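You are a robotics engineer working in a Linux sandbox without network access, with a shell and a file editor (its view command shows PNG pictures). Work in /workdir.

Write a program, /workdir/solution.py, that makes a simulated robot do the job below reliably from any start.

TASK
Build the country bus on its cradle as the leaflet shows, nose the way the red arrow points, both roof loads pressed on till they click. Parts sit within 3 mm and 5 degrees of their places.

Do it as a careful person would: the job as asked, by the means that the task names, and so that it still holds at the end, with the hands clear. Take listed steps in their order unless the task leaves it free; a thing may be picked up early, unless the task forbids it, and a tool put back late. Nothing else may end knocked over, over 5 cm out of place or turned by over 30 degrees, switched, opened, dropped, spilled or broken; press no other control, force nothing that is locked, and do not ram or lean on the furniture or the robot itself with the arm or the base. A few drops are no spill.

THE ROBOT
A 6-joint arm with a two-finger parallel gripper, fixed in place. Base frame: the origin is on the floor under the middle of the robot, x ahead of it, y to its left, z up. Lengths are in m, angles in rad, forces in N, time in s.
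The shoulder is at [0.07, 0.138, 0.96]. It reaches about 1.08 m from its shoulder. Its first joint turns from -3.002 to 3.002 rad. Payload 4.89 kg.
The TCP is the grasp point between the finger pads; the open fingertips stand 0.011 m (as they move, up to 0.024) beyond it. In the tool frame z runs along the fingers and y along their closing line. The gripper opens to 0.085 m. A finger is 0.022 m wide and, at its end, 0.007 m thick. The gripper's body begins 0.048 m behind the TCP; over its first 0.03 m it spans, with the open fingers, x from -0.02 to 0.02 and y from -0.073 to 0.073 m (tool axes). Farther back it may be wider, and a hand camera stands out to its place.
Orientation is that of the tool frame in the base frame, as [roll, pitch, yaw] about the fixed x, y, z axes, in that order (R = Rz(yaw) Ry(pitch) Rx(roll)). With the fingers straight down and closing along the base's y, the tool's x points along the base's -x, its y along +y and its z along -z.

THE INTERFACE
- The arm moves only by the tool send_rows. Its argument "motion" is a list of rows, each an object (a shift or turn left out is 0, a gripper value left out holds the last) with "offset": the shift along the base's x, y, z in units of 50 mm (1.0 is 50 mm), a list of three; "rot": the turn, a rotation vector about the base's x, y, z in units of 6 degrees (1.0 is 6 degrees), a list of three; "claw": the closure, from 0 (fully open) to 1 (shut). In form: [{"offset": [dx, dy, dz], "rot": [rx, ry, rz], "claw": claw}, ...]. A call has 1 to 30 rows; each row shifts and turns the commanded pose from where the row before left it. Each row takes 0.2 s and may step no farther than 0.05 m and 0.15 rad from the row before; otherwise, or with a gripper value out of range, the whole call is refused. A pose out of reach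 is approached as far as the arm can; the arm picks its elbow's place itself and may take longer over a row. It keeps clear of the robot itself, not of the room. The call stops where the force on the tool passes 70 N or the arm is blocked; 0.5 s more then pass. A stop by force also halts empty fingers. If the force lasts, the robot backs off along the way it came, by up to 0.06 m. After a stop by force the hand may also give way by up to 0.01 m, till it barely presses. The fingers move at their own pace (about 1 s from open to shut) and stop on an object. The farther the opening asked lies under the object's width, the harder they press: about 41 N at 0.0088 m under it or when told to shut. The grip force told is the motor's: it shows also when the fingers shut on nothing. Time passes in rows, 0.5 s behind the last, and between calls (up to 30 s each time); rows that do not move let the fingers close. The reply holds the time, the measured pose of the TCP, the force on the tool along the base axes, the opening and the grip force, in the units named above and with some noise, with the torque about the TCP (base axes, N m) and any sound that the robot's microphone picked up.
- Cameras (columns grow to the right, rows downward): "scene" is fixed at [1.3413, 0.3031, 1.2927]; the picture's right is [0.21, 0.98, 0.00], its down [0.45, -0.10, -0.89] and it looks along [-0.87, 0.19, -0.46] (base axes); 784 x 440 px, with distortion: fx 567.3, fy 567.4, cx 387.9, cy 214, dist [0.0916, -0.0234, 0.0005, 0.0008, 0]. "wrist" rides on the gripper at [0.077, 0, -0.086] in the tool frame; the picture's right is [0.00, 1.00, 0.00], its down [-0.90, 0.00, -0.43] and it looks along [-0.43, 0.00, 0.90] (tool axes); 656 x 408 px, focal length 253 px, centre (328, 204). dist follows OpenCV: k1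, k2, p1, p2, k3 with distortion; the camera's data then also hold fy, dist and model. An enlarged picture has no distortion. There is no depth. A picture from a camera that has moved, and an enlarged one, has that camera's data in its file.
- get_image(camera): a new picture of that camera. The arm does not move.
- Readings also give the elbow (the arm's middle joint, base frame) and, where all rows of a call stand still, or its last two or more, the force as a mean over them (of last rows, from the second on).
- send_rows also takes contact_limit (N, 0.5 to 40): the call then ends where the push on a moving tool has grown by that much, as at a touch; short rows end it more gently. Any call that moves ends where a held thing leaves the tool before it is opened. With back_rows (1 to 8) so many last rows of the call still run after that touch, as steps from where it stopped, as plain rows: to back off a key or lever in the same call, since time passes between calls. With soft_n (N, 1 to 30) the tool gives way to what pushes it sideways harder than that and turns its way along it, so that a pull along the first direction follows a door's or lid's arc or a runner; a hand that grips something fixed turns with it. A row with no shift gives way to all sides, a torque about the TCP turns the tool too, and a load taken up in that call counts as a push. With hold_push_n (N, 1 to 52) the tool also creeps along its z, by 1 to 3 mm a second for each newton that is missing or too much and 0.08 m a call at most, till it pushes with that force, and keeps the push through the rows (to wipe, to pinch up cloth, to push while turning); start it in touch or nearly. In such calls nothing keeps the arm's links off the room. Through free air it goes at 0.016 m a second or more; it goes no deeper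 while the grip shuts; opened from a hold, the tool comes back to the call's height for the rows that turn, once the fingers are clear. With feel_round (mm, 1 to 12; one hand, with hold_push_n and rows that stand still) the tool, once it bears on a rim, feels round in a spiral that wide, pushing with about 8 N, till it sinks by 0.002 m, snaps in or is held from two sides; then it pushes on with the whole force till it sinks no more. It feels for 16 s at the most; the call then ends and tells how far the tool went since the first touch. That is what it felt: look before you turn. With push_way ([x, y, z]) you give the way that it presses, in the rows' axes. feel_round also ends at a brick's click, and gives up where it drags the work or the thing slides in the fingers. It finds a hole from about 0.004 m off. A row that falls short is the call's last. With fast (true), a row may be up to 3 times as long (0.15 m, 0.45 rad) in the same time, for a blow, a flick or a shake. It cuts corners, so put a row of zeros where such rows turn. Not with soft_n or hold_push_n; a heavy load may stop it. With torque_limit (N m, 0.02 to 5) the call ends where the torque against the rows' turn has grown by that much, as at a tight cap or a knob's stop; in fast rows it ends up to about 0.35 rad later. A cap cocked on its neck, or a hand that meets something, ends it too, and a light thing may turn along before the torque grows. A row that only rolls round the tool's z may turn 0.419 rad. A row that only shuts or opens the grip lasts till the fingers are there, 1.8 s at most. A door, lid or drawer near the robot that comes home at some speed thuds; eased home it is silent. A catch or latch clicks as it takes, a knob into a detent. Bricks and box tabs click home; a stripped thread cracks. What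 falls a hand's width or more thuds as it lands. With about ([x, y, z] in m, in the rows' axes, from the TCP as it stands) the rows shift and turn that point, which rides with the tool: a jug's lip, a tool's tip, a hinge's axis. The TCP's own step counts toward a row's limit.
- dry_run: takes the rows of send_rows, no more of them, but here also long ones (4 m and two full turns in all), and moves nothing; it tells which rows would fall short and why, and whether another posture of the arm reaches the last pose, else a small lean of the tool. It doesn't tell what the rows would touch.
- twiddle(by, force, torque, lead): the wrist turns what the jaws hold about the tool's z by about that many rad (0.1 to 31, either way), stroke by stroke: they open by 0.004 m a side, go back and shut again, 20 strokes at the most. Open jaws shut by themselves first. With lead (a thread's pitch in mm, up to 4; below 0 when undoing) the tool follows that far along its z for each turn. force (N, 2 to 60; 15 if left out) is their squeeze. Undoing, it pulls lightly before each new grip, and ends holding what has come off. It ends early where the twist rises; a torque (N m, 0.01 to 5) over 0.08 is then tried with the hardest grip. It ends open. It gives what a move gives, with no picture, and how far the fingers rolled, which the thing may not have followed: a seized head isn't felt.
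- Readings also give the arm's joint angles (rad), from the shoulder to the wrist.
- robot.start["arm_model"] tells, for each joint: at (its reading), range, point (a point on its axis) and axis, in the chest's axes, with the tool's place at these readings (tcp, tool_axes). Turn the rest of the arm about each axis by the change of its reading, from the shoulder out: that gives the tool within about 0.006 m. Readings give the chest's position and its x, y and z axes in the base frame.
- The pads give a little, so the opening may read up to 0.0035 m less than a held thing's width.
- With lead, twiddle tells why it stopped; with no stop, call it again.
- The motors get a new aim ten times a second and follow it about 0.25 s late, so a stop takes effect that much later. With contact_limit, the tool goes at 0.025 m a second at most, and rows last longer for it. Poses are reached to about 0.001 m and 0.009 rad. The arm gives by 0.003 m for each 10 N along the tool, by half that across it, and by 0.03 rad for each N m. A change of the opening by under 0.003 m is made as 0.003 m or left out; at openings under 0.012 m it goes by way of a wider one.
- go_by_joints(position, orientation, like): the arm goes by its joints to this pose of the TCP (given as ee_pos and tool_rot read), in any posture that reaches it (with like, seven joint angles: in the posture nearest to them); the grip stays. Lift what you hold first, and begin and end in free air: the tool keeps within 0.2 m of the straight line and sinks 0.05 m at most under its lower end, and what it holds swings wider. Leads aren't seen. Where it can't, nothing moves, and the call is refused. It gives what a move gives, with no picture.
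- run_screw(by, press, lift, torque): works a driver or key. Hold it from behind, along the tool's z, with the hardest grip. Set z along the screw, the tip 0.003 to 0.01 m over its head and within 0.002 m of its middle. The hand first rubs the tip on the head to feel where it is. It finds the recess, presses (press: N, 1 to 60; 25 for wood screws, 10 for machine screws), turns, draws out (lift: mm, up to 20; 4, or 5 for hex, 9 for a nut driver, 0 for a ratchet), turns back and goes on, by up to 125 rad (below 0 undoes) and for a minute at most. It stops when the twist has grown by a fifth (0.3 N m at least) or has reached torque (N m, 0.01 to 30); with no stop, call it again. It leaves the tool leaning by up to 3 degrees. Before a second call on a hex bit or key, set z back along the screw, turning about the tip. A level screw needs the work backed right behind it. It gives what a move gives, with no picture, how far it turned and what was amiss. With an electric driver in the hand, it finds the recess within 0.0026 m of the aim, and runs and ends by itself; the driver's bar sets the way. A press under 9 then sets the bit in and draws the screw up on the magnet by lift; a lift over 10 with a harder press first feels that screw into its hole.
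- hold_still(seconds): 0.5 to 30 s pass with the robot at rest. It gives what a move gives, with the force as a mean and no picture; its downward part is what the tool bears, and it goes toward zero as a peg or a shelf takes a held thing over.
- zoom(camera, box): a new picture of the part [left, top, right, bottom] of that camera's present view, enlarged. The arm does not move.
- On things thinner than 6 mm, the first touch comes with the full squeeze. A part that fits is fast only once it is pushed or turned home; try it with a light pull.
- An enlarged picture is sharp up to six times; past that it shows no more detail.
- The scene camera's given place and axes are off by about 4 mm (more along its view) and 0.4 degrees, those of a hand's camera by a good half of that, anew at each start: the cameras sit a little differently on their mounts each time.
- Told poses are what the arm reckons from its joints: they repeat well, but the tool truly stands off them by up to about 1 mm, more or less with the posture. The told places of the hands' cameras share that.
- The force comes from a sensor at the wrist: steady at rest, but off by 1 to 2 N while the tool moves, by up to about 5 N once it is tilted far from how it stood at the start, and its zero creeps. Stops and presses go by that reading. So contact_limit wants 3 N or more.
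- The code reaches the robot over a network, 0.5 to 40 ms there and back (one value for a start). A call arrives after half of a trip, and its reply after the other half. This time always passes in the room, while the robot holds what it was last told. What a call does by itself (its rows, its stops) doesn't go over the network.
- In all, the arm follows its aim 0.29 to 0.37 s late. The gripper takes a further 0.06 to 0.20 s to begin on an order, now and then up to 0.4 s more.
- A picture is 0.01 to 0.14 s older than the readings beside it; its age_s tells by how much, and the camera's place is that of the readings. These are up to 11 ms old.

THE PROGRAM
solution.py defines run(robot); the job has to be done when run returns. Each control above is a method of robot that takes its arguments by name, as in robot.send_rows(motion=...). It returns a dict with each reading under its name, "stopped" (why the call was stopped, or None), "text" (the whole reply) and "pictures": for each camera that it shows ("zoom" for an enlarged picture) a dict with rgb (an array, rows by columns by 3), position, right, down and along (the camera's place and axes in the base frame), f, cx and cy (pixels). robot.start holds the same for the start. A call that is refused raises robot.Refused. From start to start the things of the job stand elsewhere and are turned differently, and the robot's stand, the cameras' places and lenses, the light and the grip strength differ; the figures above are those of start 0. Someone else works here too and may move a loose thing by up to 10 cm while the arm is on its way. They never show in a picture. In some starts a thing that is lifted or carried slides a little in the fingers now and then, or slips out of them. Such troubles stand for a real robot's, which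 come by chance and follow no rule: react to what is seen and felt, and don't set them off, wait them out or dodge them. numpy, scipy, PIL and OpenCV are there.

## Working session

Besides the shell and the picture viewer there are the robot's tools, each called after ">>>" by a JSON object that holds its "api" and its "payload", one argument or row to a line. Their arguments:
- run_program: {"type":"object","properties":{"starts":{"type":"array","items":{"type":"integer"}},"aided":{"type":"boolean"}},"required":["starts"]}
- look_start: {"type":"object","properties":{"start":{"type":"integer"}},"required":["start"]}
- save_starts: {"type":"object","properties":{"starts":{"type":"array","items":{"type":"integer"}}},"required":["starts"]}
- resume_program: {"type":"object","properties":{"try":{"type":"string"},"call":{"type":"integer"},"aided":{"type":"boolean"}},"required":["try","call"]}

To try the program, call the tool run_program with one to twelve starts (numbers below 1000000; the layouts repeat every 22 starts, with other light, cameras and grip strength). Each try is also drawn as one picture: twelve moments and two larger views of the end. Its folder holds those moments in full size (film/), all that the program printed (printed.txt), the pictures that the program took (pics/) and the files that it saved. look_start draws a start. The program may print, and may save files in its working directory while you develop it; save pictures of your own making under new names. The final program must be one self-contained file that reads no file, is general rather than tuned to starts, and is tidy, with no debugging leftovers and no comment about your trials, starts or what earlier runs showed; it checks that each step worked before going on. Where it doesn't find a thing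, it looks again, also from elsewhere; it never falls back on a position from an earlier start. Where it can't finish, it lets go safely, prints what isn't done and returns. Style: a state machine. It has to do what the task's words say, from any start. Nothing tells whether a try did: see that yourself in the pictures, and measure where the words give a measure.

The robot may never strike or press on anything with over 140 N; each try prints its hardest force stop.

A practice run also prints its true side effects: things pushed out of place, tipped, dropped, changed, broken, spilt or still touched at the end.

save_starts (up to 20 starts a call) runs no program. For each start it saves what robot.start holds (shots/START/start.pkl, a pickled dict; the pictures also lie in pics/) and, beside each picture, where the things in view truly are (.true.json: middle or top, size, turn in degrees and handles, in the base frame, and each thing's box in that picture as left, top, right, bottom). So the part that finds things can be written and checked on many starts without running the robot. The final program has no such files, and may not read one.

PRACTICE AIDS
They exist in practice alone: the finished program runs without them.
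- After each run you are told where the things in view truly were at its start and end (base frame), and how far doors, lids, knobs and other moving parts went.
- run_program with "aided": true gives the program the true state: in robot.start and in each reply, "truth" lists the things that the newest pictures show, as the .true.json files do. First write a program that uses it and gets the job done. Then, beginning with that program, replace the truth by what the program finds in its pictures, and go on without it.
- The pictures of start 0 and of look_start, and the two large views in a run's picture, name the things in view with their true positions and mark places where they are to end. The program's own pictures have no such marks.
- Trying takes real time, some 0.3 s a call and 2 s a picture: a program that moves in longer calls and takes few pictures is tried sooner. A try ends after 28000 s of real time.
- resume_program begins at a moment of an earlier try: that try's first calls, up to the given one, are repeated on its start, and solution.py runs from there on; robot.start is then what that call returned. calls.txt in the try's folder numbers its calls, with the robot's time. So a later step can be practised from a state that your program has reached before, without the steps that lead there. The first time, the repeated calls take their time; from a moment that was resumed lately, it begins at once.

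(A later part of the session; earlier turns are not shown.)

```bash
cd /workdir && cat src/50_planner.py
```

```text
# ---------------------------------------------------------------- keeping clear

AMPLE = 20 * MM
LINK_RADIUS = 52 * MM
EASY_REACH = 0.6


class Obstacles:
    """The table's level and points on all that stands on it, each with a margin to keep from it."""

    def __init__(self, chain, table, points, margins):
        self.chain, self.table = chain, table
        self.points, self.margins = points.astype(np.float32), margins.astype(np.float32)
        self.tree = cKDTree(points)

    def near(self, place):
        """Those that can matter to a hand at that place."""
        keep = np.linalg.norm((self.points - place)[:, :2], axis=1) < 0.5
        return Obstacles(self.chain, self.table, self.points[keep], self.margins[keep])

    def gap(self, T, opening, load=None):
        """The room round the arm, the hand and a solid that it holds, up to what is ample."""
        return self.tightest(T, opening, load)[0]

    def tightest(self, T, opening, load=None):
        """The gap, and the point that is nearest to the hand if that is what sets it."""
        hand, links = HandShape.at(opening), self.chain.solve(T)[2]
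        corners = hand.corners if load is None else np.vstack([hand.corners, load.corners])
        bones = np.linspace(links[:-1], links[1:], 9).reshape(-1, 3)
        room = min(AMPLE, (corners @ T[2, :3]).min() + T[2, 3] - self.table - 1.5 * MM,
                   min(bones[:, 2].min() - self.table, self.tree.query(bones, distance_upper_bound=0.1)[0].min()) - LINK_RADIUS)
        if room < 0:
            return room, None
        local = (self.points - T[:3, 3].astype(np.float32)) @ T[:3, :3].astype(np.float32)
        close = np.flatnonzero(inside(local, corners.min(0), corners.max(0)))
        local, culprit = local[close], None
        folded = np.c_[local[:, 0], np.abs(local[:, 1]), local[:, 2]]
        for solid, points in [(solid, folded) for solid in hand.half] + ([(load, local)] if load else []):
            which = np.flatnonzero(inside(points, solid.low, solid.high))
            gaps = solid.depth(points[which]) - self.margins[close[which]]
            if gaps.min(initial=room) < room:
                room, culprit = gaps.min(), self.points[close[which[np.argmin(gaps)]]]
        return room, culprit

    def blocks_view(self, eye, target, spare):
        """Whether something stands on the line of sight, up to the spare distance from its end."""
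        line = np.linspace(eye, target + unit(eye - target) * spare, 40)
        return self.tree.query(line, distance_upper_bound=0.01)[0].min() < 6 * MM


def inside(points, low, high, margin=AMPLE + 5 * MM):
    """Which of the points are within the margin of the box."""
    result = np.ones(len(points), bool)
    for k in (2, 0, 1):
        result &= np.abs(points[:, k] - (low[k] + high[k]) / 2) < (high[k] - low[k]) / 2 + margin
    return result


def transit(obstacles, start, end, opening, load=None):
    """The lowest clear path that rises from the start, swings over and comes down on the end.

    A long one stays high enough to pass over a loose part that is not where it is thought to be.
    """
    chain, spare = obstacles.chain, 10 * MM if load is None else 18 * MM
    if norm((end - start)[:2, 3]) > 50 * MM:
        obstacles = copy.copy(obstacles)
        obstacles.table += 40 * MM

    def pulled_in(T):
        inward = unit((chain.base - T[:3, 3]) * [1, 1, 0])
        tries = np.array([shifted(T, inward * k * 3 * MM) for k in range(50)])
        return tries[np.argmax(chain.reaches(tries))]

    for height in min(start[2, 3], end[2, 3]) + np.array([0, 15, 30, 45, 60, 80, 100, 130, 170, 220, 300]) * MM:
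        ends = [shifted(T, Z * max(0.0, height - T[2, 3])) for T in (start, end)]
        path = [pulled_in(T) for T in [ends[0]] + chain.arc(*ends)]
        if chain.reaches(np.array(path)).all() and all(obstacles.gap(T, opening, load) > spare for T in path):
            return path + [end]
    raise NoWay("there is no clear way for the arm")


def way_out(T):
    """The direction, as nearly up as can be, in which open fingers slide off what is between them."""
    return unit(Z - T[:3, 1] * T[2, 1])


def hover(obstacles, T, way, opening, load=None):
    """The nearest pose that way from T with room to spare all round."""
    for rise in np.arange(0, 0.2, 5 * MM):
        if obstacles.gap(shifted(T, way * rise), opening, load) > (12 * MM if load is None else 18 * MM):
            return shifted(T, way * rise)
    raise NoWay("there is no room over the place")


def fingertips_on(obstacles, now, point, way):
    """A clear tool pose in which the closed fingertips touch the point, to push it that way."""
    downward = way[2] < -0.5
    ahead = unit((point - obstacles.chain.base) * [1, 1, 0]) if downward else way
    corners = np.array(list(itertools.product((-11 * MM, 11 * MM), (-7 * MM, 7 * MM), [tip_reach(0)])))
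    for lean in np.array([0, 8, 16, 24, 36, 48] if downward else [25, 15, 35, 8, 45]) * DEG:
        axes = [turn(np.cross(ahead, Z) * lean) @ turn(Z * (np.arctan2(ahead[1], ahead[0]) + yaw * DEG)) @ DOWN
                for yaw in range(0, 360, 15 if downward else 45)]
        for R in sorted(axes, key=lambda R: norm(rotvec(R @ now[:3, :3].T))):
            tips = corners @ R.T
            T = pose(point - tips[tips @ way > (tips @ way).max() - 3.5 * MM].mean(0), R)
            ends = np.array([T, shifted(T, -15 * MM * way), shifted(T, 40 * MM * Z - 15 * MM * way)])
            if obstacles.chain.solve(ends)[1].min() > 0.1 and min(obstacles.gap(end, 0) for end in ends) > 3 * MM:
                return T
    raise NoWay("there is no clear way to press there")


def way_into_the_open(obstacles, tool, cloud, length):
    """The level shift of that length which frees a thing most, with the tool riding on it."""
    walls = cKDTree(obstacles.points[obstacles.points[:, 2] > cloud[:, 2].min() + 3 * MM])

    def merit(shift):
        room = [min(walls.query(cloud[::5] + shift * share)[0].min(), length) for share in (0.2, 0.5, 1)]
        return sum(room) - 0.5 * abs(norm((tool[:3, 3] + shift - obstacles.chain.base)[:2]) - EASY_REACH)

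    for shift in sorted((T[:3, 0] * length for T in turns(Z, 16)), key=merit, reverse=True):
        path = [shifted(tool, shift * share) for share in (0.3, 0.6, 1)]
        if all(obstacles.chain.reaches(T) and obstacles.gap(T, 0) > 0 for T in path):
            return shift
    raise NoWay("there is no way into the open")


SIGHT = turn(-Y * 10 * DEG) @ Z


def viewpoint(obstacles, now, opening, target, distance, wanted, size, lengthwise=np.zeros(3)):
    """A clear tool pose from which the camera sees the target, near one of the wanted directions.

    The picture's long side is laid lengthwise where that is given.
    """
    options = []
    for yaw, lean, share in itertools.product(range(0, 360, 15), (-35, -20, -10, 0, 10, 20, 30, 40), (1, 1.25, 1.6)):
        R = turn(Z * yaw * DEG) @ turn(-Y * lean * DEG) @ DOWN
        cost = np.arccos((np.array(wanted) @ R @ SIGHT).max().clip(-1, 1)) * 4 + abs(lean) / 60 + 2 * (share - 1)
        cost += norm(np.cross(R[:, 1], lengthwise))
        options.append((cost, pose(target - R @ (SIGHT * distance * share + LENS[:3, 3]), R)))
    costs, poses = (np.array(column) for column in zip(*options))
    joints, slack, _ = obstacles.chain.solve(poses)
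    costs += 0.3 * np.abs(joints[:, 5] - obstacles.chain.solve(now)[0][5]) + 2 * np.maximum(0.3 - slack, 0)
    for k in np.argsort(costs):
        T = poses[k]
        if slack[k] > 0.1 and obstacles.gap(T, opening) > 15 * MM \
                and not obstacles.blocks_view(apply(T, LENS[:3, 3]), target, size):
            return T
    raise NoWay("there is no clear place to look from")


# ---------------------------------------------------------------- choosing grips

def openings_for(width):
    return [max(width + spare * MM, 14 * MM) for spare in (14, 9, 5)]


class Grips:
    """Tool poses in a thing's own frame, with the width that each takes and a cost."""
    known = {}

    def __init__(self, kind, poses, widths, costs):
        self.kind, self.poses, self.widths = kind, np.array(poses), np.array(widths)
        self.costs, self.spares = np.array(costs, np.float32), {}

    @classmethod
    def of(cls, kind):
        if kind not in cls.known:
            cls.known[kind] = cls(kind, *zip(*(grip for site in kind.sites for grip in cls._at_site(kind, site))))
        return cls.known[kind]

    @classmethod
    def as_held(cls, kind, in_hand, width):
        """The one grip in which the thing is held now."""
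        grips = cls(kind, [inverse(in_hand)], [width], [0.0])
        grips.spares[0] = openings_for(width)
        return grips

    @staticmethod
    def _at_site(kind, site):
        at, width, y = np.array(site.at) * MM, site.width * MM, site.axis
        grid = np.array(list(itertools.product(np.arange(-39, 40, 2) * MM, repeat=2))) @ [np.roll(y, 1), np.roll(y, 2)]
        solid = [kind.model.colour_at(at + grid + s * y * (width / 2 - 0.8 * MM)) != "" for s in (-1, 1)]
        face, rows = grid[solid[0] & solid[1]], []
        spare = np.zeros((1, 3))
        if site.curved:
            across = np.cross(unit(rotvec(kind.twins[1])), y)
            spare = np.array([across, -across]) * 3.5 * MM
            face = face - np.outer(face @ across, across)
        for angle in range(0, 360, 10):
            z = turn(y * angle * DEG) @ np.roll(y, 1)
            x = np.cross(y, z)
            for bite, side in itertools.product((10, 7, 4, 2, -1), (0, -4, 4, -8, 8)):
                points = (face + spare[:, None]) / MM
                area = 4 * np.sum(((np.abs(points @ x - side) < 11) & (np.abs(points @ z - bite + 18) < 18)).all(0))
                tcp = at + x * side * MM + z * (bite * MM - tip_reach(width))
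                rows += [(pose(tcp, np.array([s * x, s * y, z]).T), area, abs(side) / 20 + (10 - bite) / 30) for s in (-1, 1)]
        best = min(250, max(area for _, area, _ in rows))
        return [(T, width, site.cost + cost + 2 * max(0, 1 - area / best) ** 2)
                for T, area, cost in rows if area > 0.18 * best]

    def clears(self, T, opening):
        """Whether the hand, at that pose in the thing's frame, is clear of the thing."""
        local = apply(inverse(T), self.kind.model.cloud)
        local[:, 1] = np.abs(local[:, 1])
        return all(solid.depth(local[inside(local, solid.low, solid.high, MM)]).min(initial=1) > 0.7 * MM
                   for solid in HandShape.at(opening).half)

    def openings(self, grip):
        """The openings, widest first, with which the hand gets round the thing for that grip."""
        if grip not in self.spares:
            T, width = self.poses[grip], self.widths[grip]
            closes = self.clears(T, width + 3 * MM)
            self.spares[grip] = [opening for opening in openings_for(width) if closes and self.clears(T, opening)]
            if not self.spares[grip]:
                self.costs[grip] = np.inf
        return self.spares[grip]


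class Stance:
    """A pose in which a thing is taken or left, and the cost of each grip of it there.

    The costs begin as bounds from reach and lean alone; settle adds the check for room.
    A thing that is left on an edge falls into another stance, its sequel.
    """

    def __init__(self, grips, T, obstacles, standoff=np.zeros(3), cost=0.0, sequel=None):
        self.grips, self.T, self.obstacles, self.standoff, self.cost = grips, T, obstacles, standoff, cost
        self.frames, self.opening, self.sequel = T @ grips.kind.twins, {}, sequel or self
        x, y, z = (self.frames[:, 2, :3] @ grips.poses[:, :3, k].T for k in range(3))
        height = self.frames[:, 2, :] @ grips.poses[:, :, 3].T - obstacles.table
        tips = height + z * tip_reach(grips.widths) - 11 * MM * np.abs(x) - (grips.widths / 2 + 9 * MM) * np.abs(y)
        housing = height - 72 * MM * z + np.minimum(112 * MM * x, -54 * MM * x)
        twin, grip = np.nonzero((z < -0.15) & (np.abs(y) < 0.88) & (tips > 1.5 * MM) & (housing > 5 * MM))
        tools = self.frames[twin] @ grips.poses[grip]
        lifted = tools + pose(standoff + Z * 40 * MM) - np.eye(4)
        slack = np.minimum(obstacles.chain.solve(tools)[1], obstacles.chain.solve(lifted)[1])
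        lean = np.arccos(-z[twin, grip].clip(-1, 1))
        self.costs = np.full(z.shape, np.inf, np.float32)
        self.costs[twin, grip] = np.where(
            slack > 0.06, 0.5 * (lean / (30 * DEG)) ** 2 + 6 * y[twin, grip] ** 2 + 3 * np.maximum(0.3 - slack, 0), np.inf)
        self.best = self.costs.min(0)

    def shun(self, failures):
        """Makes the grips dear that put the tool much where it was when something failed."""
        for T in failures:
            tools = inverse(T) @ self.frames[:, None] @ self.grips.poses
            turned = np.arccos(((np.trace(tools[..., :3, :3], axis1=2, axis2=3) - 1) / 2).clip(-1, 1))
            self.costs += 2 * ((turned < 25 * DEG) & (np.linalg.norm(tools[..., :3, 3], axis=2) < 20 * MM))
        self.best = self.costs.min(0)
        return self

    def tool(self, grip):
        """The tool's pose and opening for a grip that has been settled."""
        twin = int(np.argmin(self.costs[:, grip]))
        return self.frames[twin] @ self.grips.poses[grip], self.opening[twin, grip]

    def settle(self, grip):
        """The grip's true cost here, found by checking its cheapest ways for room."""
        while True:
            twin = int(np.argmin(self.costs[:, grip]))
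            if (twin, grip) in self.opening or np.isinf(self.costs[twin, grip]):
                self.best[grip] = self.costs[twin, grip]
                return self.best[grip]
            penalty, self.opening[twin, grip] = self._room(self.frames[twin], grip)
            self.costs[twin, grip] += penalty

    def _room(self, frame, grip):
        """A cost for the want of room round the hand, and the opening that has the least."""
        T, width, gap = frame @ self.grips.poses[grip], self.grips.widths[grip], self.obstacles.gap
        if not self.grips.openings(grip):
            return np.inf, None
        room, culprit = self.obstacles.tightest(T, width)
        if room <= 0:
            self._rule_out(culprit)
            return np.inf, None
        room, options = min(room, gap(shifted(T, self.standoff), width)), [(np.inf, None)]
        for opening in self.grips.openings(grip):
            least = min(room, gap(T, opening))
            cost = max(0, 1 - least / (5 * MM)) ** 2 + 0.6 * max(0, 1 - (opening - width) / (14 * MM))
            above = [shifted(T, way_out(T) * rise * MM) for rise in (12, 30, 55, 80)]
            if least > 0 and cost < options[-1][0] and all(
                    gap(A, opening) > 0 and self.grips.clears(inverse(frame) @ A, opening) for A in above):
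                options.append((cost, opening))
        return options[-1]

    def _rule_out(self, point):
        """Drops every grip in which the hand would stand where that point is."""
        if point is None:
            return
        for width in np.unique(self.grips.widths):
            twin, grip = np.nonzero(np.isfinite(self.costs) & (self.grips.widths == width))
            seen = np.einsum("kij,ki->kj", self.frames[:, :3, :3], point - self.frames[:, :3, 3])[twin]
            local = np.einsum("kij,ki->kj", self.grips.poses[grip, :3, :3], seen - self.grips.poses[grip, :3, 3])
            local[:, 1] = np.abs(local[:, 1])
            hit = np.any([solid.depth(local) < 0.8 * MM for solid in HandShape.at(width).half], 0)
            self.costs[twin[hit], grip[hit]] = np.inf
        self.best = self.costs.min(0)


REGRASP_COST = 5.0


def cheapest_route(grips, start, stops, goal):
    """The cost of the cheapest way from start to goal by the stops, and its (stance, grip, stance) legs."""
    onward, via = [grips.costs + goal.best], [None]
    leave, take = np.array([stop.best for stop in stops]), np.array([stop.sequel.best for stop in stops])
    for _ in range(2 if stops else 0):
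        via.append((take + onward[-1]).min(1) + [REGRASP_COST + stop.cost for stop in stops])
        onward.append(grips.costs + (leave + via[-1][:, None].astype(np.float32)).min(0))
    totals = np.array(onward) + start.best
    hops, grip = np.unravel_index(np.argmin(totals), totals.shape)
    cost, legs = totals[hops, grip], []
    for left in range(hops, 0, -1):
        stop = stops[int(np.argmin(leave[:, grip] + via[left]))]
        legs.append((start, int(grip), stop))
        start, grip = stop.sequel, np.argmin(stop.sequel.best + onward[left - 1])
    return cost, legs + [(start, int(grip), goal)]


def best_route(grips, start, stops, goal):
    """A cheap route that has room all along, as its cost and its first leg."""
    best, patience = (np.inf, None), 0.0
    for _ in range(1500):
        cost, legs = cheapest_route(grips, start, stops, goal)
        if cost + patience >= best[0]:
            break
        cost = -REGRASP_COST
        for here, grip, there in legs:
            cost += there.settle(grip) + there.cost + REGRASP_COST
            cost += here.settle(grip) + grips.costs[grip] if np.isfinite(cost) else 0
        if cost < best[0]:
            best = cost, legs[0]
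        patience += 0.005 * np.isfinite(best[0])
    return best
```

```bash
cd /workdir && cat src/70_eyes.py
```

```text
# ---------------------------------------------------------------- looking

SURE, LIKELY, DOUBTFUL = 0.5, 0.36, 0.22
TABLE_HEIGHTS = np.arange(0.55, 0.95, 0.025)
SURVEY_STATIONS = [(0.36, -0.16), (0.03, -0.16), (-0.3, -0.16), (-0.3, 0.14), (0.03, 0.14), (0.36, 0.14)]
UPRIGHT = leeway(20 * MM, [0.05 * DEG, 0.05 * DEG, 5 * DEG])
IN_SEAT = leeway([0.7 * MM, 0.7 * MM, 0.25 * MM], 0.6 * DEG)
ARM_ERROR = leeway(0.2 * MM, 0.04 * DEG)


def in_fingers(tool, slide, swing):
    """The leeway of a thing that can slide and swing between the pads."""
    return leeway([slide, 0.5 * MM, slide], [0.4 * DEG, swing, 0.4 * DEG], tool)


def slants(R, slope, ways=(X, Y, -X, -Y)):
    """Directions of sight that go down at that slope, along the given ways in the axes R."""
    return [unit(slope * unit(R[:3, :3] @ way * [1, 1, 0]) - Z) for way in ways]


def open_views(body, others, ways):
    """Those directions of sight from which the others hide least of the body."""
    skin, normals, shares = apply(body.T, body.model.skin[::5]), body.model.skin_normals[::5] @ body.T[:3, :3].T, []
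    for way in ways:
        points = skin[normals @ way < 0]
        hidden = [hidden_by(other.model.solids, other.T, body.middle() - 0.2 * way, points) for other in others
                  if norm(other.middle() - body.middle()) < other.model.radius + 0.15]
        shares.append(1 - np.mean(np.any(hidden, 0)))
    return [way for way, share in zip(ways, shares) if share >= 0.8 * max(shares)]


def best_of(bodies):
    return max(bodies, key=lambda body: body.quality, default=Body(CRADLE, np.eye(4)))


def cradle_in(picture, enlarge=None):
    """The likeliest cradle in a picture, at any table height."""
    found = []
    for place in leads(picture, CRADLE, 1 - explained(picture, ()), TABLE_HEIGHTS.mean())[:6]:
        if norm(place[:2]) < 1.3:
            closer = enlarge(picture, place[None], 1.5 * CRADLE.model.radius) if enlarge else picture
            found += recognise(closer, CRADLE, place, TABLE_HEIGHTS, (), UPRIGHT)
    return best_of(found)


class Eyes:
    """Takes the hand's camera where it is needed, and keeps the world's bodies true to its pictures."""

    def __init__(self, arm, world):
        self.arm, self.world, self.hunches, self.last_look = arm, world, [], None

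    def look_at(self, target, distance, wanted=(-Z,), size=None, **options):
        arm, obstacles = self.arm, self.world.obstacles()
        T = viewpoint(obstacles, arm.T, arm.opening, target, distance, wanted, size or distance, **options)
        path = transit(obstacles, arm.T, T, arm.opening)
        with contextlib.suppress(NoWay):
            arm.go(path)
        return arm.picture()

    def locate_cradle(self):
        """Looks down from high up: where the fixed camera has the cradle, and else all round the robot."""
        arm, chain = self.arm, self.arm.chain
        high = chain.base[2] + 0.25
        arm.go([shifted(arm.T, Z * (high - arm.T[2, 3]))])
        for sweep in np.array([0, 50, 100, 150, -50, -100, -150]) * DEG:
            hint, places = cradle_in(arm.scene_picture()), [chain.base + 0.6 * turn(Z * sweep) @ X]
            for place in ([hint.middle()] if hint.quality > DOUBTFUL else []) + places:
                out = (place - chain.base) * [1, 1, 0]
                at = chain.base + unit(out) * np.clip(norm(out), 0.45, 0.7)
                arm.go(chain.arc(arm.T, pose(np.r_[at[:2], high], turn(Z * np.arctan2(out[1], out[0])) @ DOWN)))
                cradle = cradle_in(arm.picture(), arm.enlarge)
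                if cradle.quality > LIKELY:
                    return cradle
        return None

    def calibrate(self, distance):
        """Measures the cradle, and the camera's place on the hand, from four sides."""
        cradle, pictures = self.world.cradle, []
        for way in slants(cradle.T, 0.5):
            wide = self.look_at(cradle.middle(), distance, [way], 0.05)
            pictures.append(self.arm.enlarge(wide, cradle.cloud(), 15 * MM))
        for reach in (8 * MM, 2 * MM):
            fit(pictures, {cradle: UPRIGHT}, others=self.world.bodies, reach=reach, slip=leeway(0.3 * MM, 0.03 * DEG),
                mount=leeway(4 * MM, 0.3 * DEG))
        rivals = [cradle, Body(CRADLE, spun(CRADLE, cradle.T, np.pi))]
        for rival in rivals:
            rival.quality = quality(pictures, rival, self.world.others(cradle))
        cradle.T = best_of(rivals).T
        if best_of(rivals).quality < LIKELY:
            raise Trouble("the cradle is not clear in the pictures")

    def survey(self):
        """Maps the table round the cradle from pairs of pictures, and recognises what lies there."""
        arm, world = self.arm, self.world
        for station in SURVEY_STATIONS:
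            first = self.look_at(apply(world.cradle.T, np.r_[station, 0]), 0.425, lengthwise=world.cradle.T[:3, 0])
            aside = arm.T[:3, :2] @ [20 * MM, 35 * MM] * [1, 1, 0]
            arm.go([max((shifted(arm.T, s * aside) for s in (-1, 1)), key=lambda T: arm.chain.solve(T)[1])])
            second = arm.picture()
            world.add_relief(stereo_points(first, second, world.table))
            self.search(second, [RACK] + KIT)

    def search(self, wide, kinds, leaning=False):
        """Follows the picture's leads to the missing things of these kinds."""
        world, eye, tall = self.world, wide.camera()[:3, 3], self.world.tall_clutter()
        for kind in filter(world.lacks, kinds):
            places = [place for place in leads(wide, kind, 1 - explained(wide, world.bodies), world.table)
                      if world.in_work_area(place) and norm(place - eye) < 1.6 * (eye[2] - world.table)
                      and in_sight(wide, place + 0.7 * kind.model.radius * np.array([X, Y, -X, -Y]), ()).sum() > 2
                      and tall.query(np.linspace(eye, place, 60))[0].min() > 13 * MM]
            for place in places[:kind.count + 3]:
                picture = self.arm.enlarge(wide, place[None], 1.4 * kind.model.radius + 12 * MM)
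                levels = world.levels(place, 15 * MM)
                body = best_of(recognise(picture, kind, place, levels, world.bodies))
                if leaning and body.quality < SURE:
                    body = best_of([body] + recognise_leaning(picture, kind, place, levels[:2], world.bodies))
                if any(body.cuts(other) for other in world.bodies if other.kind is kind):
                    continue
                if body.quality > SURE:
                    world.add(body)
                elif body.quality > DOUBTFUL:
                    self.hunches.append(body)
                if not world.lacks(kind):
                    break

    def follow_hunches(self, kind):
        """Takes a close look at the likeliest of the doubtful sightings of that kind."""
        hunches = sorted((body for body in self.hunches if body.kind is kind), key=lambda body: -body.quality)
        self.hunches = [body for body in self.hunches if body.kind is not kind]
        for _ in range(3):
            hunches = [body for body in hunches if not any(body.cuts(other) for other in self.world.bodies
                                                           if other.kind is kind)]
            if hunches and self.world.lacks(kind):
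                body = hunches[0]
                hunches = [other for other in hunches if norm(other.middle() - body.middle()) > 20 * MM]
                if self.inspect(body) and (body.quality > SURE or self.world.tall_clutter().query(body.middle())[0] > 40 * MM):
                    self.world.add(body)

    def track_down(self, kind, everywhere):
        """Looks for the missing things of a kind: near where one was lost, and then all over."""
        world, views = self.world, []
        if kind in world.lost:
            place = np.r_[world.lost.pop(kind)[:2], world.table]
            views += [(place, 0.3, -Z)] + [(place, 0.3, way) for way in slants(world.cradle.T, 0.6, (Y, X, -X))]
        for way in [-Z] + slants(world.cradle.T, 0.5, (Y, X, -X)) if everywhere else ():
            views += [(apply(world.cradle.T, np.r_[station, 0]), 0.36, way) for station in SURVEY_STATIONS]
        self.follow_hunches(kind)
        for count, (place, distance, way) in enumerate(views):
            if world.lacks(kind):
                with contextlib.suppress(NoWay):
                    self.search(self.look_at(place, distance, [way]), [kind], leaning=count > 0)
                    self.follow_hunches(kind)

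    def inspect(self, body):
        """Takes a close look at a body and corrects its pose; tells whether it is there.

        A body that does not show well as lying flat gets a second look from another side.
        """
        kind, world, pictures = body.kind, self.world, []
        others, rivals = world.others(body), [Body(kind, body.T)]
        wanted = slants(body.T, 0.7, kind.telling) if kind.telling else slants(world.cradle.T, 0.5)
        levels = world.levels(body.middle(), 15 * MM, body)
        for give, enough in ((ON_LEVEL, 0.62), (FREE, LIKELY)):
            try:
                self.last_look = self.look_at(body.middle(), 0.17 + 0.8 * kind.model.radius,
                                              open_views(body, others, wanted), kind.model.radius + 10 * MM)
            except NoWay:
                break
            pictures.append(self.arm.enlarge(self.last_look, body.cloud(), 20 * MM))
            rivals += recognise(pictures[-1], kind, body.middle(), levels, others)
            if give is FREE and best_of(rivals).quality < SURE:
                rivals += recognise_leaning(pictures[-1], kind, body.middle(), levels[:3], others)
            for rival in rivals:
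                fit(pictures, {rival: give}, others=others, reach=2 * MM if give is ON_LEVEL else 4 * MM)
                sunk = rival.cloud()[:, 2].min() < world.table - 4 * MM
                rival.quality = quality(pictures, rival, others, body in world.bodies) * (0.6 if sunk else 1)
            best = best_of(rivals)
            if best.quality > enough and (give is FREE or self.lies_flat(best, levels)):
                body.T, body.quality = best.T, best.quality
                return True
            if colour_support(pictures, best, others)[0] < 0.35:
                break
            sight = unit(body.middle() - self.last_look.camera()[:3, 3])
            wanted = [way for way in slants(world.cradle.T, 0.6, [T[:3, 0] for T in turns(Z, 8)])
                      if np.cos(55 * DEG) < way @ sight < np.cos(30 * DEG)] or wanted
        return False

    def confirm(self, body):
        """Inspects a loose body; one that is not there is looked for round about. Tells whether it was there."""
        there = self.inspect(body)
        if not there:
            self.world.forget(body)
            self.track_down(body.kind, everywhere=False)
        return there

    @staticmethod
    def lies_flat(body, levels):
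        """Whether the body is in one of its rests on one of the levels."""
        ups = np.array([rest[2, :3] @ body.kind.twins[:, :3, :3] for rest in body.kind.rests]).reshape(-1, 3)
        upright = (ups @ body.T[2, :3]).max() > np.cos((8 if len(body.kind.twins) >= ROUND else 2) * DEG)
        return upright and np.abs(np.array(levels) - body.cloud()[:, 2].min()).min() < 1.5 * MM

    def missed(self):
        """The loose bodies that the last close look should have shown, and did not."""
        world, eye, clutter = self.world, self.last_look.camera()[:3, 3], cKDTree(self.world.clutter())
        near = [body for body in world.loose() if norm(body.middle() - eye) < 0.4
                and clutter.query(np.linspace(eye, body.middle(), 40))[0].min() > 15 * MM + body.model.radius / 2]
        supports = {body: colour_support([self.last_look], body, world.bodies) for body in near}
        return [body for body, (colours, seen) in supports.items() if seen > 0.12 and colours < 0.3]

    def register(self, pictures, without=None, give=IN_SEAT):
        """Sets the pictures' standpoints by the cradle; returns the built parts' poses as they show."""
        world = self.world
        copies = {body: Body(body.kind, body.T) for body in world.built[1:] if body is not without}
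        rest = [body for body in world.bodies if body not in copies]
        fit(pictures, dict.fromkeys(copies.values(), give), [world.cradle], rest, 1.5 * MM, ARM_ERROR)
        return {body: copy.T for body, copy in copies.items()}

    def look_from_here(self, body):
        """A picture from where the arm stands, its part that shows the body, and the built parts' poses."""
        wide = self.arm.picture()
        picture = self.arm.enlarge(wide, body.cloud(), 18 * MM)
        return wide, picture, self.register([wide, picture], body)

    def measure(self, body):
        """Fits a body that has just been put in its seat."""
        picture = self.look_from_here(body)[1]
        fit([picture], {body: leeway(0.7 * MM, DEG)}, others=self.world.bodies, reach=2 * MM)
        body.quality = quality([picture], body, self.world.bodies, True)

    def measure_held(self, body, slides):
        """Fits the body in the fingers, which comes at the pose in which it was gripped.

        It may have slid in one of the given directions, or swung; that counts only where it shows better.
        """
        tool, others, gripped = self.arm.T, self.world.others(body), body.T
        wide, picture, built = self.look_from_here(body)

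        def rival(view, slide, swing):
            start = shifted(tool @ pose(R=turn(Y * swing * DEG)) @ inverse(tool) @ gripped, slide * MM)
            moved = Body(body.kind, start)
            give = in_fingers(tool, 3 * MM, 6 * DEG) if swing else in_fingers(tool, 0.4 * MM, 0.6 * DEG)
            fit([view], {moved: give}, others=others, reach=(3.5 if swing else 1.5) * MM)
            moved.quality = quality([view], moved, others, True)
            oddness = 0.2 if swing else 0.03 * slide.any() + 0.04 * norm(moved.middle() - apply(start, body.model.centre)) / MM
            return moved.quality - oddness, moved

        rivals = [rival(picture, np.zeros(3), 0)]
        rivals += [rival(picture, way * length, 0) for way in slides for length in (2, 3.5, 5, 7, 9, 12, 15)]
        for view, swings in ((picture, (5, 13)), (wide, (25, 40, 60, 85))):
            if max(merit for merit, _ in rivals) < LIKELY:
                rivals += [rival(view, slides[-1] * length, side * swing)
                           for swing in swings for side in (-1, 1) for length in (0, 7)]
        best = max(rivals, key=lambda item: item[0])[1]
        body.T, body.quality = best.T, best.quality
        return built

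    def look_over_bus(self):
        """Looks at the bus from three sides; returns each built part that is in sight, with how it shows."""
        world, pictures, shown = self.world, [], []
        middle = apply(world.cradle.T, 70 * MM * Z)
        side = Y * np.sign(world.cradle.T[:3, 1] @ (middle - self.arm.chain.base))
        for way in slants(world.cradle.T, 1.0, (side + X, side, side - X)):
            wide = self.look_at(middle, 0.27, [way], 0.14)
            pictures.append(self.arm.enlarge(wide, np.vstack([body.cloud() for body in world.built]), 5 * MM))
        for body, T in self.register(pictures, give=leeway(1.5 * MM, 2 * DEG)).items():
            sight = Body(body.kind, T)
            sight.quality = quality(pictures, sight, world.others(body), True)
            if colour_support(pictures, sight, world.others(body))[1] > 0.1:
                shown.append((body, sight))
        return shown
```

```bash
cd /workdir && cat src/80_job.py
```

```text
# ---------------------------------------------------------------- the leaflet

@dataclass
class Step:
    """A part's seat in its support's frame (mm), and the way out of it to where the part is free (mm).

    A part that clicks is pressed on at once; one that creeps out of its seat is pushed home last of all.
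    """
    kind: Kind
    support: Kind
    at: tuple
    standoff: np.ndarray
    clicks: bool = False
    creeps: bool = False
    clicked: bool = False
    body: Body = None
    tries: int = 0


def leaflet():
    return [Step(CHASSIS, CRADLE, (0, 0, 26), 9 * Z),
            Step(WHEEL_SET, CHASSIS, (-68, 0, 10), 44 * Z),
            Step(WHEEL_SET, CHASSIS, (85, 0, 10), 44 * Z),
            Step(BUMPER, CHASSIS, (115, 0, 11.2), 21 * X, creeps=True),
            Step(BONNET, CHASSIS, (87.4, 0, 30.8), 10 * Z),
            Step(BODY, CHASSIS, (-31, 0, 30.8), 10 * Z),
            Step(BENCH, BODY, (-42, 0, 9.4), 24 * Z),
            Step(BENCH, BODY, (0, 0, 9.4), 24 * Z),
            Step(BENCH, BODY, (42, 0, 9.4), 24 * Z),
            Step(TAIL_BOARD, BODY, (-79, 0, 9.4), 24 * Z),
            Step(WINDSCREEN, BODY, (79, 0, 9.4), 24 * Z),
            Step(SPARE_WHEEL, TAIL_BOARD, (-12, 0, 28.1), -21 * X),
            Step(ROOF, BODY, (0, 0, 72), 9 * Z),
            Step(SACK, ROOF, (-40, 0, 11.5), 13 * Z, clicks=True),
            Step(CHURN, ROOF, (30, 0, 11.5), 13 * Z, clicks=True)]


# ---------------------------------------------------------------- the job

MOST_TRIES, MOST_TROUBLES = 20, 80
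SQUEEZE, PLAY, TOUCH = 10 * MM, 0.5 * MM, 5.0


@dataclass
class Hold:
    """What is in the fingers and where it is to go. The pose and the way down at the grip are in the tool frame."""
    gripped: np.ndarray
    down: np.ndarray
    width: float
    goal: Stance
    target: np.ndarray
    to_seat: bool
    fumbles: int = 0

    def __post_init__(self):
        self.in_hand = self.gripped

    def slides(self, tool):
        """The ways in which the part may have slid: down as it was picked up, and down as it is held now."""
        first, last = tool[:3, :3] @ self.down, -way_out(tool)
        return [unit(first + last)] if first @ last > np.cos(12 * DEG) else [first, unit(first + last), last]

    def tool(self, shift=np.zeros(3)):
        """The tool's pose that has the part at its target, or that far off it."""
        return shifted(self.target, shift) @ inverse(self.in_hand)


class Job:
    """The state machine. Each state is a method that does one thing, checks it and returns the next state.

        locate > survey > find > plan > pick > carry > align > insert > release > (press) > verify > find ...
        ... find > snug > review > finish

    A part that can't go to its seat in one grip is carried to the table, and find takes it up again.
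    One that can't be gripped where it lies is freed by make_room or drag. Any trouble leads to recover.
    """

    def __init__(self, robot):
        self.robot, self.arm, self.steps = robot, Arm(robot), leaflet()
        self.world = self.eyes = self.step = self.body = self.leg = self.hold = None
        self.troubles, self.failures, self.shaken = [], [], False

    def run(self):
        state = self.locate
        while state:
            try:
                state = state()
            except (Trouble, self.robot.Refused) as trouble:
                print(f"{state.__name__}: {trouble}")
                self.troubles.append(state)
                state = self.recover if len(self.troubles) < MOST_TROUBLES else self.finish

    # -------- what the states share

    def undone(self):
        return [step for step in self.steps if step.body is None or step.body not in self.world.built]

    def support(self, step):
        return next(body for body in self.world.bodies if body.kind is step.support)

    def seat(self, step):
        """The pose in which the leaflet has the step's part."""
        below = next((other for other in self.steps if other.kind is step.support), None)
        return (self.seat(below) if below else self.world.cradle.T) @ pose(np.array(step.at) * MM)

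    def standoff(self, step):
        return self.world.cradle.T[:3, :3] @ step.standoff * MM

    def seated(self, step, T):
        distance, angle = apart(step.kind, T, self.seat(step))
        return distance < 5 * MM and angle < 12 * DEG if step.creeps else distance < 2.4 * MM and angle < 4 * DEG

    def holds(self):
        return self.hold is not None and self.arm.opening > max(self.hold.width - 0.7 * SQUEEZE, 1.5 * MM)

    def check_hold(self):
        if not self.holds():
            raise Trouble(f"the {self.body.kind.name} has left the fingers")

    def poise_fingertips(self, way):
        """Brings the closed fingertips before the body, to push it that way; returns the tool's pose at the touch."""
        arm, cloud = self.arm, self.body.cloud()
        front = cloud[cloud @ way < (cloud @ way).min() + 0.5 * MM]
        tool = fingertips_on(self.world.obstacles(self.body), arm.T, front.mean(0), way)
        ready = shifted(tool, -15 * MM * way)
        over = hover(self.world.obstacles(), ready, Z, 0.0)
        arm.go(transit(self.world.obstacles(), arm.T, over, arm.opening), opening=0.0)
        arm.set_opening(0.0)
        if not arm.feel(ready, TOUCH):
            raise Trouble(f"the fingertips met something on their way to the {self.body.kind.name}")
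        return tool

    def stops(self, grips, on_edge=False):
        """Stances on free parts of the table, where the body can be left and taken anew."""
        kind, world, stops = self.body.kind, self.world, []
        for rank, spot in enumerate(world.free_spots(self.body, 2 if on_edge else 3)):
            obstacles = world.obstacles(self.body).near(np.r_[spot, 0])
            plan_view = cKDTree(obstacles.points[:, :2])
            for T in resting_poses(kind, spot, world.table, 30 * DEG):
                footprint = apply(T, kind.model.cloud[::5])[:, :2]
                if plan_view.query(footprint)[0].min() < 6 * MM or world.within_table(footprint).min() < -40 * MM:
                    continue
                rest = Stance(grips, T, obstacles, 5 * MM * Z, 0.2 * rank + kind.wobble(T))
                stops.append(rest)
                for brink, fall in brinks(kind, T) if on_edge else ():
                    cost = rest.cost + kind.wobble(T) + 1.5 + fall / (15 * MM)
                    stops.append(Stance(grips, brink, obstacles, 5 * MM * Z, cost, rest))
        return [stop for stop in stops if np.isfinite(stop.best.min())]

    # -------- getting to know the table

    def locate(self):
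        """Finds the cradle, which gives the table's height and the middle of the work."""
        self.world = World(self.arm.chain)
        self.eyes = Eyes(self.arm, self.world)
        self.world.cradle = self.eyes.locate_cradle()
        if self.world.cradle is None:
            print("The cradle is nowhere to be seen.")
            return self.finish
        self.world.add(self.world.cradle)
        self.eyes.calibrate(0.46)
        return self.survey

    def survey(self):
        """Maps the table from high up; after that the arm may come down among the things."""
        self.eyes.survey()
        self.world.headroom = 0.0
        for kind in [RACK] + KIT:
            self.eyes.follow_hunches(kind)
        self.eyes.calibrate(0.24)
        self.world.built.append(self.world.cradle)
        return self.find

    # -------- one part

    def find(self):
        """Picks the leaflet's next step and takes a close look at a part for it."""
        world = self.world
        for kind in list(world.lost):
            self.eyes.track_down(kind, everywhere=False)
        if self.shaken:
            return self.review
        if not self.undone():
            return self.snug
        self.step = step = self.undone()[0]
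        step.tries += 1
        if step.tries > MOST_TRIES:
            return self.finish
        if world.lacks(step.kind):
            self.eyes.track_down(step.kind, everywhere=True)
        loose = [body for body in world.loose() if body.kind is step.kind]
        if not loose:
            print(f"The {step.kind.name} is nowhere to be seen.")
            return self.finish
        self.body = min(loose, key=lambda body: norm(body.middle() - self.seat(step)[:3, 3]))
        if not self.eyes.confirm(self.body):
            return self.find
        for body in self.eyes.missed():
            if body is not self.body:
                self.eyes.confirm(body)
        if self.seated(step, self.body.T):
            return self.press if step.clicks and not step.clicked else self.accept
        return self.plan

    def plan(self):
        """Chooses a grip that serves all the way to the seat, or else the first leg of a way by the table."""
        body, seat, standoff = self.body, self.seat(self.step), self.standoff(self.step)
        grips, obstacles = Grips.of(body.kind), self.world.obstacles(body)
        off = body.middle() - apply(seat, body.model.centre)
        half_in = norm(np.cross(off, unit(standoff))) < 4 * MM and norm(off) < norm(standoff)
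        lift = standoff - off if half_in else np.zeros(3)
        start = Stance(grips, body.T, obstacles.near(body.middle()), lift).shun(self.failures)
        goal = Stance(grips, seat, obstacles.near(seat[:3, 3]), standoff).shun(self.failures)
        cost, self.leg = best_route(grips, start, [], goal)
        for on_edge, bearable in ((False, REGRASP_COST + 2), (True, 3 * REGRASP_COST + 2)):
            if cost > bearable:
                cost, self.leg = best_route(grips, start, self.stops(grips, on_edge), goal)
        return self.pick if self.leg else self.make_room

    def make_room(self):
        """Plans to move a loose part that hems in the wanted one to a free spot."""
        wanted, tree = self.body, cKDTree(self.body.cloud())
        gaps = {body: tree.query(body.cloud())[0].min() for body in self.world.loose() if body is not wanted}
        for self.body in sorted(gaps, key=gaps.get):
            if gaps[self.body] < 40 * MM and self.eyes.inspect(self.body):
                grips = Grips.of(self.body.kind)
                start = Stance(grips, self.body.T, self.world.obstacles(self.body).near(self.body.middle()))
                for stop in sorted(self.stops(grips), key=lambda s: s.cost + (s.best + start.best + grips.costs).min())[:8]:
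                    self.leg = best_route(grips, start, [], stop)[1]
                    if self.leg:
                        return self.pick
        self.body = wanted
        return self.drag

    def drag(self):
        """Draws the part a little way into the open, with the closed fingertips on its top."""
        arm, body, obstacles = self.arm, self.body, self.world.obstacles(self.body)
        tool = self.poise_fingertips(-Z)
        shift = way_into_the_open(obstacles, tool, body.cloud(), 40 * MM)
        if arm.feel(shifted(tool, -10 * MM * Z), TOUCH, 2.5 * MM):
            raise Trouble(f"the fingertips did not meet the {body.kind.name}")
        start = arm.T
        arm.follow([shifted(start, -1.5 * MM * Z), shifted(start, shift - 1.5 * MM * Z)], 5 * MM, contact_limit=4 * TOUCH)
        body.T = shifted(body.T, (arm.T - start)[:3, 3] * [1, 1, 0])
        arm.go([shifted(arm.T, 30 * MM * Z)], pace=0.012)
        return self.find

    def pick(self):
        """Goes over the part, makes sure that it still lies there, and grips it."""
        arm, world, body = self.arm, self.world, self.body
        start, grip, goal = self.leg
        (tool, opening), width, planned = start.tool(grip), start.grips.widths[grip], body.T
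        over = hover(world.obstacles(), tool, way_out(tool), opening)
        arm.go(transit(world.obstacles(), arm.T, over, max(opening, arm.opening)), opening=opening)
        picture = arm.enlarge(arm.picture(), body.cloud(), 12 * MM)
        now = Body(body.kind, planned)
        fit([picture], {now: ON_LEVEL}, others=world.others(body), reach=2 * MM)
        distance, angle = apart(body.kind, now.T, planned)
        if distance > 3 * MM or angle > 5 * DEG or quality([picture], now, world.others(body), True) < 0.5 * body.quality:
            raise Trouble(f"the {body.kind.name} is not where it was")
        body.T, tool = now.T, now.T @ inverse(planned) @ tool
        if not arm.feel(tool, TOUCH) and norm(arm.T[:3, 3] - tool[:3, 3]) > 2 * MM:
            raise Trouble(f"the fingers met something on their way to the {body.kind.name}")
        arm.set_opening(width - SQUEEZE)
        if not max(width - 4 * MM, 2 * MM) < arm.opening < width + 2.5 * MM:
            arm.set_opening(opening)
            raise Trouble(f"the fingers did not close on the {body.kind.name}")
        gripped, down = inverse(arm.T) @ body.T, -way_out(arm.T) @ arm.T[:3, :3]
        to_seat = body.kind is self.step.kind and self.seated(self.step, goal.T)
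        self.hold = Hold(gripped, down, width, goal, goal.tool(grip)[0] @ gripped, to_seat)
        self.step.clicked = False
        arm.go([shifted(arm.T, start.standoff if start.standoff.any() else 12 * MM * Z)], pace=5 * MM)
        return self.carry

    def carry(self):
        """Takes the part to a pose just clear of its goal."""
        arm, hold, obstacles = self.arm, self.hold, self.world.obstacles(self.body)
        self.check_hold()
        load, standoff = Solid(apply(hold.in_hand, self.body.model.corners), ""), hold.goal.standoff
        over = hover(obstacles, hold.tool(standoff + 6 * MM * unit(standoff)), Z, hold.width, load)
        arm.go(transit(obstacles, arm.T, over, hold.width, load), pace=0.03)
        return self.align

    def align(self):
        """Measures the part in the hand against its goal, and lines it up at the standoff."""
        arm, body, hold = self.arm, self.body, self.hold
        for attempt in range(6):
            self.check_hold()
            body.T = arm.T @ hold.gripped
            built = self.eyes.measure_held(body, hold.slides(arm.T))
            if body.quality < DOUBTFUL:
                raise Trouble(f"the {body.kind.name} does not show in the fingers")
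            hold.in_hand, hold.target = inverse(arm.T) @ body.T, body.kind.twin_near(hold.goal.T, body.T)
            support = self.support(self.step)
            if hold.to_seat and support in built:
                drift = (apply(built[support] @ inverse(support.T), hold.target[:3, 3]) - hold.target[:3, 3]) * [1, 1, 0]
                hold.target = shifted(hold.target, unit(drift) * max(0.0, norm(drift) - PLAY))
            if not arm.chain.reaches(hold.tool()) or hold.goal.obstacles.gap(hold.tool(), hold.width) < -MM:
                return self.divert
            ready = hold.tool(hold.goal.standoff)
            distance, angle = apart(body.kind, shifted(hold.target, hold.goal.standoff), body.T)
            along = (ready - arm.T)[:3, 3] @ unit(hold.goal.standoff)
            slack = max(1.0, attempt / 2)
            if abs(along) < 3 * MM and distance < np.hypot(slack * MM, along) and angle < slack * 1.2 * DEG:
                return self.insert
            above = shifted(ready, Z * max(0.0, arm.T[2, 3] - ready[2, 3]))
            aside = angle > 5 * DEG or norm((ready - arm.T)[:2, 3]) > 8 * MM
            if not arm.feel(above if aside else ready, TOUCH):
                if self.holds() and not (hold.to_seat or aside):
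                    return self.release
                raise Trouble(f"the {body.kind.name} was held up on its way down")
        raise Trouble(f"the {body.kind.name} can't be lined up")

    def insert(self):
        """Moves the part home by feel, and lets go only where it has come to its depth."""
        arm, body, hold = self.arm, self.body, self.hold
        out = unit(hold.goal.standoff)
        arm.clicked()
        for limit, enough in ((TOUCH, 2 * MM if self.step.clicks else 1.2 * MM), (2 * TOUCH, 4 * MM)):
            arm.feel(hold.tool(-out * (2 * MM if out[2] > 0.5 else 0.8 * MM)), limit, 2.5 * MM)
            body.T = arm.T @ hold.in_hand
            if not (self.holds() and hold.to_seat) or (body.T - hold.target)[:3, 3] @ out < enough:
                return self.release
        self.shaken = True
        arm.follow([hold.tool(hold.goal.standoff)], 5 * MM)
        raise Trouble(f"the {body.kind.name} does not go in")

    def release(self):
        """Opens the fingers as far as there is room and takes the hand clear."""
        arm, hold, obstacles = self.arm, self.hold, self.world.obstacles(self.body)
        openings = openings_for(hold.width)
        opening = next((o for o in openings if obstacles.gap(arm.T, o) > 0.5 * MM), openings[-1])
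        self.hold, way = None, way_out(arm.T)
        arm.set_opening(opening)
        arm.go([hover(self.world.obstacles(), shifted(arm.T, 30 * MM * way), way, opening)], pace=0.012)
        if hold.goal.sequel is not hold.goal:
            self.body.T = hold.goal.sequel.T
        self.step.clicked = hold.to_seat and arm.clicked()
        return self.verify if hold.to_seat else self.find

    def verify(self):
        """Looks whether the part sits in its seat; one that doesn't is taken as loose again."""
        self.eyes.measure(self.body)
        if self.body.quality < DOUBTFUL or not self.seated(self.step, self.body.T):
            return self.find
        return self.press if self.step.clicks and not self.step.clicked else self.accept

    def press(self):
        """Pushes a roof load down with the closed fingertips, harder each time, till it clicks."""
        arm, step, tool = self.arm, self.step, self.poise_fingertips(-Z)
        arm.clicked()
        for limit in (15, 28, 40):
            arm.feel(shifted(tool, -25 * MM * Z), limit, 2.5 * MM)
            step.clicked = arm.clicked()
            if step.clicked:
                break
        else:
            arm.send([{}] * 15, hold_push_n=52)
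            step.clicked = arm.clicked()
        arm.go([shifted(tool, 30 * MM * Z)], pace=0.012)
        if not step.clicked:
            raise Trouble(f"the {self.body.kind.name} has not clicked")
        return self.verify

    def accept(self):
        """Counts the part as built."""
        self.step.body, self.body.T = self.body, self.seat(self.step)
        self.world.built.append(self.body)
        self.failures.clear()
        print(f"The {self.body.kind.name} is in place.")
        return self.find

    # -------- trouble, and the end

    def recover(self):
        """Gets the hand clear and goes on from what it holds."""
        arm, hold = self.arm, self.hold
        if not self.world.built:
            return self.locate
        if self.holds():
            hold.fumbles += 1
            arm.follow([shifted(arm.T, 15 * MM * Z)], 5 * MM)
            return self.carry if hold.fumbles < 3 else self.divert if hold.fumbles < 6 else self.lower
        self.hold = None
        if hold is not None:
            self.body.T = arm.T @ hold.in_hand
            self.world.forget(self.body)
            self.shaken |= cKDTree(self.world.cradle.cloud()[:, :2]).query(self.body.middle()[:2])[0] < self.body.model.radius
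        elif self.troubles[-1] == self.pick:
            start, grip, _ = self.leg
            self.failures.append(start.tool(grip)[0])
        arm.follow([shifted(arm.T, 40 * MM * way_out(arm.T))], 0.01)
        return self.find

    def divert(self):
        """Chooses a place on the table for a part that can't go to its goal as it is held."""
        hold = self.hold
        self.failures.append(hold.tool())
        stops = self.stops(Grips.as_held(self.body.kind, hold.in_hand, hold.width))
        stop = min(stops, key=lambda stop: stop.settle(0) + stop.cost, default=None)
        if stop is None or np.isinf(stop.best[0]):
            return self.lower
        hold.goal, hold.target, hold.to_seat = stop, stop.tool(0)[0] @ hold.in_hand, False
        hold.fumbles += 1
        return self.carry if hold.fumbles < 8 else self.lower

    def lower(self):
        """As a last resort, lets the part down as it is held, over a free spot, till it touches."""
        arm, hold, world = self.arm, self.hold, self.world
        load = Solid(apply(hold.in_hand, self.body.model.corners), "")
        for spot in world.free_spots(self.body, 3):
            with contextlib.suppress(NoWay):
                low = pose(np.r_[spot, world.table], arm.T[:3, :3])
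                over = hover(world.obstacles(self.body), low, Z, hold.width, load)
                arm.follow(transit(world.obstacles(self.body), arm.T, over, hold.width, load), 0.03)
                break
        arm.feel(shifted(arm.T, Z * (world.table - arm.T[2, 3])), TOUCH)
        self.body.T, hold.to_seat = arm.T @ hold.in_hand, False
        hold.goal = hold.goal.sequel
        return self.release

    def snug(self):
        """Pushes what may have crept out of its seat home again, lightly, with the closed fingertips."""
        arm = self.arm
        for step in self.steps:
            if step.creeps and self.troubles.count(self.snug) < 3:
                self.body, way = step.body, -unit(self.standoff(step))
                tool = self.poise_fingertips(way)
                touched = not arm.feel(shifted(tool, 7 * MM * way), 4.0 + 3 * self.troubles.count(self.snug), 1.5 * MM)
                proud, back = (tool - arm.T)[:3, 3] @ way, shifted(tool, -15 * MM * way)
                arm.go([back, hover(self.world.obstacles(), back, Z, 0.0)], pace=0.012)
                if not touched or proud > 2.5 * MM:
                    raise Trouble(f"the {step.kind.name} does not feel home")
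        return self.review

    def review(self):
        """Looks the bus over. A part that looks amiss is taken as loose again if a close look agrees."""
        world, steps, self.shaken = self.world, {step.body: step for step in self.steps}, False
        for body, sight in self.eyes.look_over_bus():
            step = steps[body]
            if sight.quality > DOUBTFUL + 0.05 and self.seated(step, sight.T):
                continue
            found = self.eyes.inspect(body)
            if found and not self.seated(step, body.T):
                world.built.remove(body)
            elif not found and sight.quality < DOUBTFUL - 0.05:
                world.forget(body)
            else:
                body.T = self.seat(step)
        return self.find if self.undone() else self.finish

    def finish(self):
        """Lets go of anything that is still held, takes the hand clear and tells how the job stands."""
        with contextlib.suppress(Trouble, self.robot.Refused):
            if self.holds():
                self.lower()()
            self.arm.follow([shifted(self.arm.T, 60 * MM * Z)])
        undone = [step.kind.name for step in self.undone()]
        print("Not done: " + ", ".join(undone) if undone else "The bus is built.")


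def run(robot):
    Job(robot).run()
```

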